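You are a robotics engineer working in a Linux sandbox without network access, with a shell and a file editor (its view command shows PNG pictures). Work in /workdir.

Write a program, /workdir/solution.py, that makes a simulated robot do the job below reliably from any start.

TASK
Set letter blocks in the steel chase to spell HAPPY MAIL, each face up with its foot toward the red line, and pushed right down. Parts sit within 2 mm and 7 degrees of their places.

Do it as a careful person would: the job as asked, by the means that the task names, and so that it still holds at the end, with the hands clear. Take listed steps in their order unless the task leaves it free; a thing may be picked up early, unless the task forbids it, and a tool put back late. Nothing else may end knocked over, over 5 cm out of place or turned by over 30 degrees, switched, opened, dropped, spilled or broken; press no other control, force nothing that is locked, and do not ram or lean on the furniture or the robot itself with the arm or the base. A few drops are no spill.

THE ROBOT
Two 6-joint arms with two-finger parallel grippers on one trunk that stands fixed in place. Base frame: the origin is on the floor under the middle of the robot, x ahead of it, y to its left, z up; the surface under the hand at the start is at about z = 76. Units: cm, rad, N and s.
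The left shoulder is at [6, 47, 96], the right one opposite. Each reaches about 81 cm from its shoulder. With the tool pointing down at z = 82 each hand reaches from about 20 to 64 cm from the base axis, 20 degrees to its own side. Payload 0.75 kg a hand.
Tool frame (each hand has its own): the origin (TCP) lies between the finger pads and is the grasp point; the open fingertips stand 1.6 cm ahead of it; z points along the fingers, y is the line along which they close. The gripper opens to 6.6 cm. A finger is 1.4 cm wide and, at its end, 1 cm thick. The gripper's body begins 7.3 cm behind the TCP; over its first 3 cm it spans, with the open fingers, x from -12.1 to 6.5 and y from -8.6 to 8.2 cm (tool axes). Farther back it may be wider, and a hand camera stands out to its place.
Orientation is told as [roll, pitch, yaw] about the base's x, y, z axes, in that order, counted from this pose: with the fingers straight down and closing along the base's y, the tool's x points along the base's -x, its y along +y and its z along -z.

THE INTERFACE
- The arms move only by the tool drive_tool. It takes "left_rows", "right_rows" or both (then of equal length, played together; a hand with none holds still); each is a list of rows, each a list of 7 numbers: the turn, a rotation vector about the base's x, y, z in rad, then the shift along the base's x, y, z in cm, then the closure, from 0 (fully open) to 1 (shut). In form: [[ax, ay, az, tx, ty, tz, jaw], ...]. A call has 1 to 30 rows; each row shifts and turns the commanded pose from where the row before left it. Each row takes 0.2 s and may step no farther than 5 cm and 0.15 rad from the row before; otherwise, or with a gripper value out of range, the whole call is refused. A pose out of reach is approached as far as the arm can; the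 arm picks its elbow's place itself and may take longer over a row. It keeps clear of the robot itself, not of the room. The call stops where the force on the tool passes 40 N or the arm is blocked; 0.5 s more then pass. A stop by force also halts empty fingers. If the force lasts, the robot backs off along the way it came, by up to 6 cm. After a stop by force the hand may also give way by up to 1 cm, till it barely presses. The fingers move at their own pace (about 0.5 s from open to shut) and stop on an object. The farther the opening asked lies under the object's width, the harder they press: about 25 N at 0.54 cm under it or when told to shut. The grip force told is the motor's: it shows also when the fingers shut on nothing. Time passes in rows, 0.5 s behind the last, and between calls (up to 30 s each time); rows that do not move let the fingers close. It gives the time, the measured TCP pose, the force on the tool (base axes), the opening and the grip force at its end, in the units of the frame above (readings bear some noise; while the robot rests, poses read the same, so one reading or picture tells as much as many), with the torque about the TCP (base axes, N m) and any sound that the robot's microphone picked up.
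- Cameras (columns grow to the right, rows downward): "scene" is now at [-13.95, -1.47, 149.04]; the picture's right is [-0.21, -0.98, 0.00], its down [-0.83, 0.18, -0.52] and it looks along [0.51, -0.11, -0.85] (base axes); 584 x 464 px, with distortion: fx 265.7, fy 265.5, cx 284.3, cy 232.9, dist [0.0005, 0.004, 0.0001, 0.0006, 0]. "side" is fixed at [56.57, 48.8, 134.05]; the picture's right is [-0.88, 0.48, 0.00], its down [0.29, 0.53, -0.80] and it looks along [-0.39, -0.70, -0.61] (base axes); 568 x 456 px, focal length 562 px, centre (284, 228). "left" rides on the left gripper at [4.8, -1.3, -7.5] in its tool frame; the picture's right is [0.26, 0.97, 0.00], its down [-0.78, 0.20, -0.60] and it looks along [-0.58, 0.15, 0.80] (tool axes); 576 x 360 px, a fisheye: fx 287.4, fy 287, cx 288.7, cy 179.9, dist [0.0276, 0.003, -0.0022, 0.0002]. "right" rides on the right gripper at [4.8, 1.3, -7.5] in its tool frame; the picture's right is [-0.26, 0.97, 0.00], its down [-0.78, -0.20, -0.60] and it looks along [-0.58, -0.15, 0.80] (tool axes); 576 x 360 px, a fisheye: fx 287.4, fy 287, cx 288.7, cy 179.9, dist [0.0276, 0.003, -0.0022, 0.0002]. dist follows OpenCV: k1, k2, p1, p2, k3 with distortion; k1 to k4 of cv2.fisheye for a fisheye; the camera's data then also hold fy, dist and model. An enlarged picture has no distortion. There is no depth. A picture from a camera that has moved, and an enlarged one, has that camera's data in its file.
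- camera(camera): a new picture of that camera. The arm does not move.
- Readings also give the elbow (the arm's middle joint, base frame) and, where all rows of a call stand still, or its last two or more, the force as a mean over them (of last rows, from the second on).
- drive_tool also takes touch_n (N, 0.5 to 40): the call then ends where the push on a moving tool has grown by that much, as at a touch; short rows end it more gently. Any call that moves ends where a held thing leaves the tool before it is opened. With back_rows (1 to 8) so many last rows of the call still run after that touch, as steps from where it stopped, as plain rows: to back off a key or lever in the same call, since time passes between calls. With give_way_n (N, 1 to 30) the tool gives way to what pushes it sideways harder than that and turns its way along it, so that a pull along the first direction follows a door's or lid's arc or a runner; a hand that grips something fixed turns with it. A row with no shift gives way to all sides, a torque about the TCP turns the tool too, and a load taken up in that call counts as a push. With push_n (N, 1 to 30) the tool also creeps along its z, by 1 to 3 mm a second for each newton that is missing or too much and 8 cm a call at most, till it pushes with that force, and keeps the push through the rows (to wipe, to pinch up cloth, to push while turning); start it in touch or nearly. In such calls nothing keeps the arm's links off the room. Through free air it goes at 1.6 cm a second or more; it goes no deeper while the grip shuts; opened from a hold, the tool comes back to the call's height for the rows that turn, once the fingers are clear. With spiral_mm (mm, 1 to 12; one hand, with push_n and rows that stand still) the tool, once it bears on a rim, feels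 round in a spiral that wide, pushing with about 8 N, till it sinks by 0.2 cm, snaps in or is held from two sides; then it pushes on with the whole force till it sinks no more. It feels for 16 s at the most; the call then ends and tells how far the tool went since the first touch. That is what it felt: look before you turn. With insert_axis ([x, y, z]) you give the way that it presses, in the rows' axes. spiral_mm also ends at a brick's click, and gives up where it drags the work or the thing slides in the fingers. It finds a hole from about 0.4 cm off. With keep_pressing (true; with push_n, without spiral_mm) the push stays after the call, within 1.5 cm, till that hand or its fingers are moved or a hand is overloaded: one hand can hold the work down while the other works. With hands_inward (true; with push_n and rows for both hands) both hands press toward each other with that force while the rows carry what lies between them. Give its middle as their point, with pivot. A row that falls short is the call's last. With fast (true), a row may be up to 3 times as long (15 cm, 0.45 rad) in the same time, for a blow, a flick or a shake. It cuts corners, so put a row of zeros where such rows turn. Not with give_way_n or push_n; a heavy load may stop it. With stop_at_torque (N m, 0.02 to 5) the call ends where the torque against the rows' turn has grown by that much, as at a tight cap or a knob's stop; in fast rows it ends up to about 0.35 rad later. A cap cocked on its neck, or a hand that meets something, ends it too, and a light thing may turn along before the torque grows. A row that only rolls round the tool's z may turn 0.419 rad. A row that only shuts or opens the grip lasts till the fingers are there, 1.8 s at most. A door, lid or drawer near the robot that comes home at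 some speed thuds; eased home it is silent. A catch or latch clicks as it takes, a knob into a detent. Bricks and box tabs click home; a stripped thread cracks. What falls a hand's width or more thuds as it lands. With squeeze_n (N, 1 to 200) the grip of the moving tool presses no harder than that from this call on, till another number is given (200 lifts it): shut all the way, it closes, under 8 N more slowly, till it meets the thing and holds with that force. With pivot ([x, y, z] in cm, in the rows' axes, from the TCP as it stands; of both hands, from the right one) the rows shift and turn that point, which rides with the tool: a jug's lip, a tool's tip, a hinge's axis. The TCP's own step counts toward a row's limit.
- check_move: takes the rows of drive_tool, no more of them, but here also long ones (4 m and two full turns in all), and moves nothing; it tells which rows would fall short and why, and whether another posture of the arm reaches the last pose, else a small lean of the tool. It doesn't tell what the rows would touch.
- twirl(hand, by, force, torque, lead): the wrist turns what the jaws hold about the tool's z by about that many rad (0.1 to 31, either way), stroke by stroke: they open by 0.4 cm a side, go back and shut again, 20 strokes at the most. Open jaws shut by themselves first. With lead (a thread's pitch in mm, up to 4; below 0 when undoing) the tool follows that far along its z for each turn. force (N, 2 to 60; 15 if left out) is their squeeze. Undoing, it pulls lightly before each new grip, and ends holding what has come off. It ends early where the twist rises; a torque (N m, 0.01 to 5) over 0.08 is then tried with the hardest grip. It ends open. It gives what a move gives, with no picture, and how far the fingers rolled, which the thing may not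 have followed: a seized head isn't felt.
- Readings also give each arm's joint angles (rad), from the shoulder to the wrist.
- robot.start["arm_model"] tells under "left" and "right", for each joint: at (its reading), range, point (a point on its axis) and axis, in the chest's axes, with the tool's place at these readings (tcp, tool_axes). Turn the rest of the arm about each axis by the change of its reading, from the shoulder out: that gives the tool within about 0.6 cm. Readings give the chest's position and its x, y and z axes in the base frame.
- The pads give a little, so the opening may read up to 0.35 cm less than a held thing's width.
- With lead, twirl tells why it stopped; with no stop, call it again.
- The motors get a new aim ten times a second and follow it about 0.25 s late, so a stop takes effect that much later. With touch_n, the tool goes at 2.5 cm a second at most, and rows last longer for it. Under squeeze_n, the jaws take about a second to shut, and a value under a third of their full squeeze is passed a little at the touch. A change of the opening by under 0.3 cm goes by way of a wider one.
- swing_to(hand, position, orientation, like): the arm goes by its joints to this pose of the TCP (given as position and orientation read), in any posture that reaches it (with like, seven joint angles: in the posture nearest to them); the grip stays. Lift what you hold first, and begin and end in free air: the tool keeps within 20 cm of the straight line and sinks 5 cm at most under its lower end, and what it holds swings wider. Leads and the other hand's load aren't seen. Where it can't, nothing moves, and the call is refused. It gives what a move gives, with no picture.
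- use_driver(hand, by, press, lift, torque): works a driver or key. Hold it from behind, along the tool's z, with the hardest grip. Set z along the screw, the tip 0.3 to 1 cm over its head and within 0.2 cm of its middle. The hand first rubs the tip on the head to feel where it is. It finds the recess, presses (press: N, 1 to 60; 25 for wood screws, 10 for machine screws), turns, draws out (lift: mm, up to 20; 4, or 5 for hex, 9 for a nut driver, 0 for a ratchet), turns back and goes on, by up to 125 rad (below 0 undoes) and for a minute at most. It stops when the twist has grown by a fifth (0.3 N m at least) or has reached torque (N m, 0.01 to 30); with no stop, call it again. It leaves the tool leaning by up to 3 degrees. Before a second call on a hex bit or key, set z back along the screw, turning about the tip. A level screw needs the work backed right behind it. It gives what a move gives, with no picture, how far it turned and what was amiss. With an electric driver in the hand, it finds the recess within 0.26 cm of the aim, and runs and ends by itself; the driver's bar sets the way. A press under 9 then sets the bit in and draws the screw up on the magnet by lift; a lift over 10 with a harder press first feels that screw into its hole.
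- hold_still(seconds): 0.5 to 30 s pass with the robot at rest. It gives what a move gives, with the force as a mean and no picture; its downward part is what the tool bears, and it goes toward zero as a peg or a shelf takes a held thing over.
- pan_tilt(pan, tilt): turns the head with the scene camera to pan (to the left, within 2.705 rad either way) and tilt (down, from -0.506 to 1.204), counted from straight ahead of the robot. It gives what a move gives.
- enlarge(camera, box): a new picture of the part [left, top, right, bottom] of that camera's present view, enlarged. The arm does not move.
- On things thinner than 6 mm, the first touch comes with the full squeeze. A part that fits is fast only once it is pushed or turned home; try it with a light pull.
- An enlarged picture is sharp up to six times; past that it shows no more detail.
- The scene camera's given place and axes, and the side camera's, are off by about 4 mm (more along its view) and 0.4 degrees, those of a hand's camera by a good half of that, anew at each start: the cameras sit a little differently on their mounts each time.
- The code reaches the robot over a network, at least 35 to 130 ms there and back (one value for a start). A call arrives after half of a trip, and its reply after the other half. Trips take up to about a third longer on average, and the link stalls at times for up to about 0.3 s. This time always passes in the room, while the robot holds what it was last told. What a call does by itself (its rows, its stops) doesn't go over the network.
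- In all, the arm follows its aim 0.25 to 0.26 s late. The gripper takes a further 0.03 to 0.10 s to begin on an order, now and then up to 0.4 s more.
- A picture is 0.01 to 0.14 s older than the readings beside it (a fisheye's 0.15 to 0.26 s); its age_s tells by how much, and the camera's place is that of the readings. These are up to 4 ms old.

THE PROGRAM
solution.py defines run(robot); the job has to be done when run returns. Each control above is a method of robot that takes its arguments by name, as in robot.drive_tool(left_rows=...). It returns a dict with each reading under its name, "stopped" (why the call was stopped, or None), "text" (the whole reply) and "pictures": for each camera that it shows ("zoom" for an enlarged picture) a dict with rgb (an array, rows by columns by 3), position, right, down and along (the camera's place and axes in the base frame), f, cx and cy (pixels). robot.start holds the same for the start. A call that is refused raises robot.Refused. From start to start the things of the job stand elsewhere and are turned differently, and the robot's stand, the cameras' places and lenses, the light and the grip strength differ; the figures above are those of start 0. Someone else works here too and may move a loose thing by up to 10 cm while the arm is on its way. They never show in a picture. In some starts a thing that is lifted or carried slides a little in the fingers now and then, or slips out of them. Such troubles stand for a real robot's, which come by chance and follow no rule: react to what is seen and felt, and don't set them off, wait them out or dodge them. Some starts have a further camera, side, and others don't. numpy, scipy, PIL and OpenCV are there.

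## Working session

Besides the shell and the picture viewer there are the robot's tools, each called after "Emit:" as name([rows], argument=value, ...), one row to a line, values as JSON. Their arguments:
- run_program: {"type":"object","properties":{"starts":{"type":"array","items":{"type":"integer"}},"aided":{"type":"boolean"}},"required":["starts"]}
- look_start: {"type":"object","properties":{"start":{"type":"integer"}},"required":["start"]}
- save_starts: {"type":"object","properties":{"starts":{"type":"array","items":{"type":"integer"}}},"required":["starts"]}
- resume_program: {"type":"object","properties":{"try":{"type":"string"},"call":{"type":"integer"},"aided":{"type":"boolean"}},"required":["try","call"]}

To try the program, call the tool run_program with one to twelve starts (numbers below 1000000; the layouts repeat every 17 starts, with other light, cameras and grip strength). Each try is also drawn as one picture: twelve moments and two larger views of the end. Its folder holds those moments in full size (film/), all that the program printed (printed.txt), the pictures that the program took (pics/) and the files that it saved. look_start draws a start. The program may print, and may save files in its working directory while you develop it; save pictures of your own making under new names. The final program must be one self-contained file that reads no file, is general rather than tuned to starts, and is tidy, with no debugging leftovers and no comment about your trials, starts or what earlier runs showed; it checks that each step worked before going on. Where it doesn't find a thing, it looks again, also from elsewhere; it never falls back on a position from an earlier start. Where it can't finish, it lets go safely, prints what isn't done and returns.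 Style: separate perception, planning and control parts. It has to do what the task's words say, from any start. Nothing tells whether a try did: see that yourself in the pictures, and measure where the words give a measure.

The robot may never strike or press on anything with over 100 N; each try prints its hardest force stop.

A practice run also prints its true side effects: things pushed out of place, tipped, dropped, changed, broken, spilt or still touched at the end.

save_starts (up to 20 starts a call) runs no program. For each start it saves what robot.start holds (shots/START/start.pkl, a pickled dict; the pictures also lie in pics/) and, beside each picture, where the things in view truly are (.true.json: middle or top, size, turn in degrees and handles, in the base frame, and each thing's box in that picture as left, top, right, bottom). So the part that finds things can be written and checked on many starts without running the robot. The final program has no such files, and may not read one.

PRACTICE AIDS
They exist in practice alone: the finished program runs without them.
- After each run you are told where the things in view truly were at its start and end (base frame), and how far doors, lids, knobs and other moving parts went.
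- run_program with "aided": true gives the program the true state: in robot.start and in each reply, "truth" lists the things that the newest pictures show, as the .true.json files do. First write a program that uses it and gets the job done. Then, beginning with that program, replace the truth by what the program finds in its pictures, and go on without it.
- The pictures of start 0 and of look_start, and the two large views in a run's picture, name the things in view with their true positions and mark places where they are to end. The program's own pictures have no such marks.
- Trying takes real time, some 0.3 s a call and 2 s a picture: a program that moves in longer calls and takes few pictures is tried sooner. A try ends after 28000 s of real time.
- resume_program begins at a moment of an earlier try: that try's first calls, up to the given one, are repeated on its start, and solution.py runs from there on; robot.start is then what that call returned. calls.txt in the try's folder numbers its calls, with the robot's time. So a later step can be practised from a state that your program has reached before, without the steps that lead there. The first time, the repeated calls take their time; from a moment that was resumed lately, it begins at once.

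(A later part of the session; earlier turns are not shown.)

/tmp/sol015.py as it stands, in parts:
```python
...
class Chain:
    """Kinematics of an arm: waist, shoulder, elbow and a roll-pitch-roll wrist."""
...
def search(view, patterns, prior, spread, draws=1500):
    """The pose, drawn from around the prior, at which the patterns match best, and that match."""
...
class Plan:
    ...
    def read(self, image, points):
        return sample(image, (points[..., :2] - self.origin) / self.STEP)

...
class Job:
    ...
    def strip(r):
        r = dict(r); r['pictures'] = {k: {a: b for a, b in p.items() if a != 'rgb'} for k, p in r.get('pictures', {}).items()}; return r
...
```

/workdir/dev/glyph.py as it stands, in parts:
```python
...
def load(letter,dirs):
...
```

View /workdir/runs/015_start117/film.png

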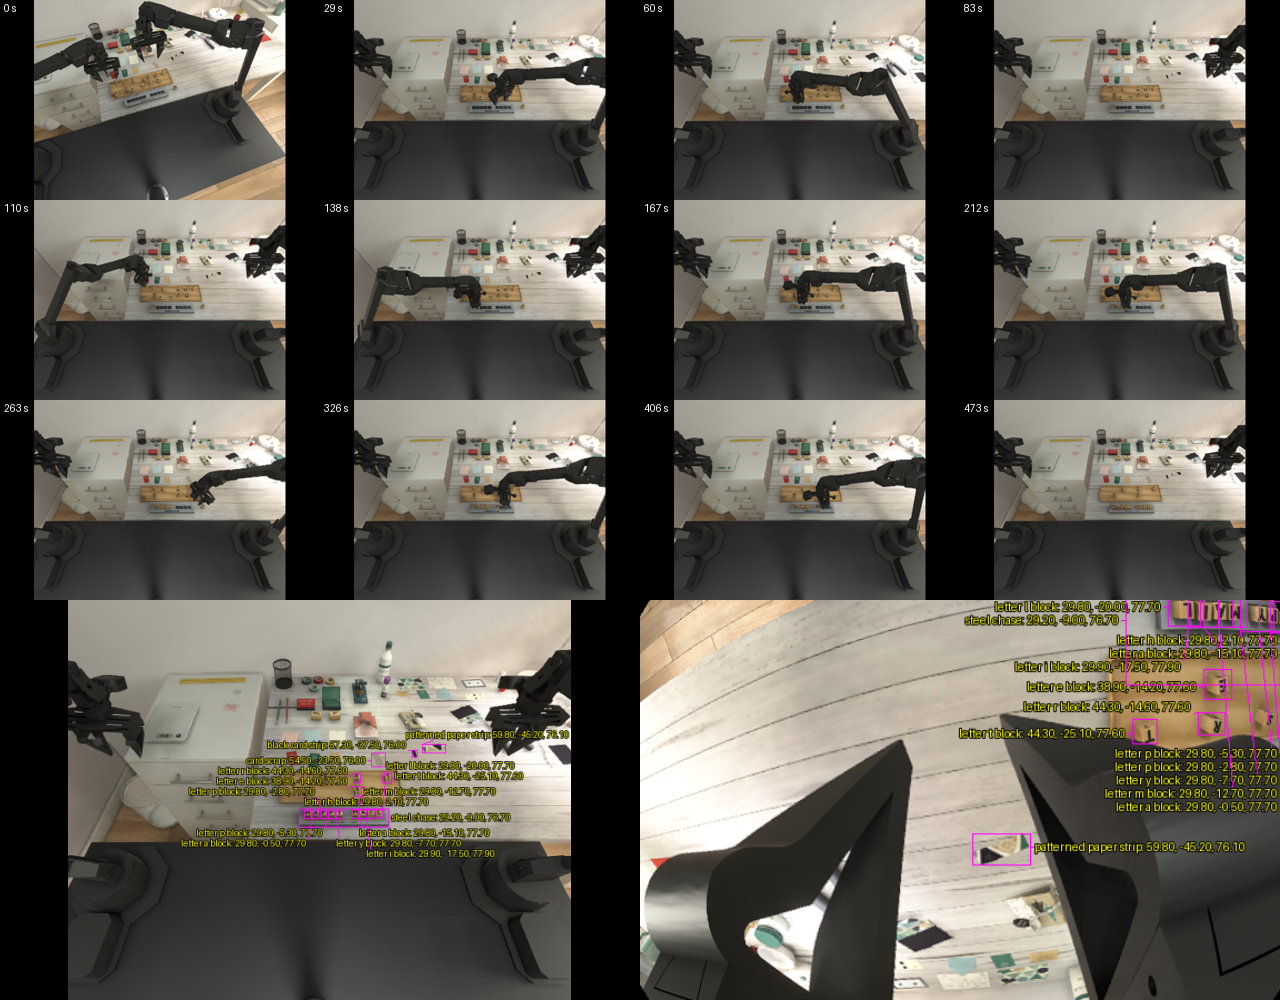

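```bash
cd /workdir && sed -n '/^\[266\] TRANSFER/,$p' runs/015_start117/diag.txt | cut -c1-170 | head -90
```

```text
[266] TRANSFER L right Grip(quarter=2, lean=np.float64(0.3839724354387525), depth=1.05, opening=3.0) 9 2.1 [36.84  8.36 78.73]
[268]     go r [36.04  7.86 83.23] off mm [-1.73 -0.81 -2.09] deg [-0.48  0.29  0.3 ] 
[269]     go r [36.04  7.86 82.46] off mm [-0.85 -0.85 -2.47] deg [-0.35  0.01 -0.  ] 
[270]   opening 3.0 2.96
[271]    fit L match 0.98 sup 1.00 d [ 2.35  0.6  -0.1   0.03 -0.    1.29] sd [1.93 1.96 1.35 1.21 1.21 2.33]
[271]   block moved [ 1.43  0.39 -0.    0.    0.    1.24]
[272]     go r [36.16  7.95 80.86] off mm [-0.35 -0.88 -1.51] deg [-0.08  0.24 -0.33] 
[272]   settled [-0.35 -0.88 -1.51]
[273]     go r [36.16  7.95 79.36] off mm [-2.97 -1.67 -3.44] deg [-0.47  0.45 -0.21] CONTACT
[274]     go r [36.16  7.95 79.18] off mm [-0.67 -0.86 -2.53] deg [-0.37  0.19 -0.12] 
[275]     go r [36.16  7.95 79.18] off mm [-0.4  -1.17 -1.78] deg [-0.39  0.04 -0.08] 
[276]     go r [36.16  7.95 79.18] off mm [-0.11 -0.97 -1.38] deg [0. 0. 0.] 
[277]     go r [36.16  7.95 79.18] off mm [-1.88  0.21 -1.47] deg [-0.09 -0.06  0.07] 
[278]     go r [36.16  7.95 79.18] off mm [-0.31 -0.97 -1.17] deg [-0.07  0.04  0.1 ] 
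[279]     go r [36.16  7.95 79.18] off mm [-0.53 -0.67 -0.36] deg [-0.06  0.1   0.  ] 
[279]   settled [-0.53 -0.67 -1.11]
[280]   opening 0 1.88
[282]     go r [ 29.61 -19.34  83.53] off mm [-0.43  1.13  2.05] deg [ 0.18 -0.07  0.15] 
[283]     go r [ 29.61 -19.34  82.19] off mm [-0.77  0.26  1.07] deg [ 0.28 -0.1   0.03] 
[284]    fit L match 0.97 sup 1.00 d [ 0.56 -0.01 -1.67  0.03  0.16 -0.16] sd [2.09 0.62 2.   1.43 5.73 1.43]
[284]   hold change [ 0.56 -0.01 -1.67  0.03  0.16 -0.16]
[284]    fit Chase match 0.20 sup 1.00 d [-0.27 -0.5   0.06  0.53 -0.02  0.02] sd [1.1  1.35 1.5  1.49 0.59 0.38]
[284]   HELD L foot mm [ 0.99 -0.07 19.16] tilt 0.4 depth 0.80
[285]     go r [ 29.61 -19.28  81.1 ] off mm [-0.21  0.98  1.47] deg [ 0.04  0.04 -0.3 ] 
[285]   settled [-0.21  0.98  1.97]
[286]    fit L match 0.98 sup 1.00 d [-0.02  0.02 -0.22  0.07 -0.66  0.08] sd [2.09 0.62 2.   1.43 5.73 1.43]
[286]   hold change [-0.02  0.02 -0.22  0.07 -0.66  0.08]
[286]    fit Chase match 0.19 sup 1.00 d [-0.01  0.05  0.38  0.61  0.08 -0.01] sd [0.42 0.6  1.17 1.48 0.56 0.23]
[286]   HELD L foot mm [-0.77 -0.28  8.54] tilt 0.6 depth 0.77
[287]     go r [ 29.61 -19.29  80.99] off mm [0.17 0.59 0.58] deg [ 0.22 -0.12 -0.08] 
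[288]     go r [ 29.61 -19.29  80.99] off mm [-0.04 -0.31 -0.21] deg [0.01 0.11 0.07] 
[288]   settled [-0.04 -0.31  0.89]
[289]     go r [ 29.61 -19.29  79.83] off mm [-0.2  -0.57  0.6 ] deg [ 0.09 -0.02 -0.05] CONTACT
[290]    fit L match 0.98 sup 1.00 d [ 0.02 -0.02  0.3   0.04  0.67 -0.09] sd [2.09 0.62 2.   1.43 5.73 1.43]
[290]   hold change [ 0.02 -0.02  0.3   0.04  0.67 -0.09]
[290]    fit Chase match 0.17 sup 1.00 d [-0.15 -0.14 -0.03  0.46  0.08  0.02] sd [0.47 0.62 1.17 1.48 0.55 0.22]
[290]   HELD L foot mm [ 0.4  -0.14 -4.48] tilt 0.7 depth 0.81
[291]     go r [ 29.61 -19.3   79.04] off mm [ 0.36 -0.49  4.  ] deg [ 0.33 -0.03 -0.32] CONTACT
[292]    fit L match 0.98 sup 1.00 d [-0.   -0.01  0.06  0.12  0.12 -0.08] sd [2.09 0.62 2.   1.43 5.73 1.43]
[292]   hold change [-0.   -0.01  0.06  0.12  0.12 -0.08]
[292]    fit Chase match 0.17 sup 1.00 d [-0.03  0.08  0.05  0.49  0.08  0.08] sd [0.31 0.49 1.14 1.48 0.55 0.2 ]
[292]   HELD L foot mm [ 0.5   0.07 -8.97] tilt 0.5 depth 0.81
[293]     go r [ 29.62 -19.36  79.44] off mm [0.12 0.19 0.12] deg [-0.23 -0.1   0.15] CONTACT
[294]   opening 3.0 2.99
[295]     go r [ 29.64 -19.3   81.96] off mm [-0.01  0.44  1.42] deg [ 0.19 -0.02 -0.21] 
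[296]    fit L match 0.97 sup 1.00 d [ 0.42  0.18  0.04  0.02 -0.64 -0.22] sd [1.16 1.16 3.12 3.11 3.1  2.88]
[296]   block moved [ 0.31  0.14  0.04  0.01 -0.53 -0.21]
[296] survey...
[304] SURVEY chase [28.98 -9.26 77.43] placed {9: 'L', 4: 'Y', 7: 'A', 6: 'M', 1: 'A', 2: 'P', 8: 'I', 0: 'H', 3: 'P'} loose OTESR
[304] PRINT Done.
```

```bash
cd /workdir && python3 - <<'EOF'
import re,glob,numpy as np
np.set_printoptions(precision=2,suppress=True)
V=[]
for f in glob.glob('runs/015_*/diag.txt'):
    L=open(f).read().split('\n')
    for i,l in enumerate(L):
        if 'block moved' in l and re.search(r'sd \[\S+ +\S+ +3\.',L[i-1]):
            V.append(np.array(l.split('moved')[1].strip(' []').split(),float))
V=np.array(V); print(len(V),V.mean(0),V.std(0),np.abs(V).max(0)); print(np.sort(np.linalg.norm(V[:,:3],axis=1))[-8:],np.sort(np.linalg.norm(V[:,3:],axis=1))[-8:])
EOF
python3 - <<'EOF'
exec(open('/workdir/dev/lib.py').read())
s,c=pickle.load(open('/workdir/runs/015_start117/log.pkl','rb'))
ch=Chain(s,'left'); print(ch.limits,ch.upper,ch.fore,ch.hand,ch.shoulder)
EOF
cat dev/p1.py; ls shots | head -30
```

```text
122 [-0.25  0.12 -0.16 -0.03  0.21  0.03] [0.38 0.38 0.4  0.37 0.84 0.27] [1.64 2.1  1.23 1.55 2.33 0.92]
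[1.1  1.22 1.24 1.31 1.6  1.68 2.   2.16] [1.9  1.98 2.03 2.18 2.19 2.28 2.33 2.41]
[[-3.054  3.054]
 [-1.815  1.222]
 [ 0.035  3.107]
 [-3.054  3.054]
 [-1.833  2.199]
 [-3.054  3.054]] 30.587319267958087 29.99814327587626 19.971534743228922 [ 5.989 46.999 95.99 ]
exec(open('/workdir/dev/lib.py').read())
def true_scene(s):
    th={}
    for f in glob.glob(f'shots/{s}/pics/*.true.json'):
        for t in json.load(open(f))['things']:
            if 'centre' in t: th[(t['name'],tuple(t['centre']))]=t
    T=list(th.values()); c=[t for t in T if 'chase' in t['name']]
    if not c: return None
    chase=frame((*c[0]['centre'][:2],77.4),-np.pi/2*Z)
    B=[Block(t['name'].split()[1].upper(),frame((*t['centre'][:2],t['foot_top_z'][1]),np.radians(t['yaw']+0)*Z)) for t in T if t['name'].endswith('block')]
    return Scene(chase,frame(chase[:3,3]+[12.4,1,-1],-np.pi/2*Z),B,{})
if __name__=='__main__':
  for s in range(17):
    st=pickle.load(open(f'shots/{s}/start.pkl','rb')); sc=true_scene(s)
    if sc is None: print(s,'no chase'); continue
    eyes={k:HandEye(Chain(st,k),st,k) for k in('left','right')}
    o=[]; t0=time.time(); n=len(sc.loose)
    while (t:=Planner(sc,eyes).next_transfer()) and len(o)<15:
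        o.append('%s%s%s%d/%d/%.1f%s'%(t.block.letter,'*' if t.slot is None else '',t.side[0],t.grip.quarter,round(np.degrees(t.grip.lean)),t.cost,'' if t.grip.opening==3 else 'n'))
        t.block.pose=t.goal
        if t.slot is not None: sc.loose.remove(t.block); sc.placed[t.slot]=t.block
    if len(sc.placed)<9: o.append('| chase %s LEFT '%sc.chase[:2,3]+' '.join('%s(%.0f,%.0f,%.0f)'%(b.letter,*b.pose[:2,3],np.degrees(heading(b.pose))) for b in sc.loose))
    print(s,n,len(sc.placed),'%.0fs'%(time.time()-t0),*o)
0
1
10
11
12
13
14
15
16
2
3
4
5
6
7
8
9
```

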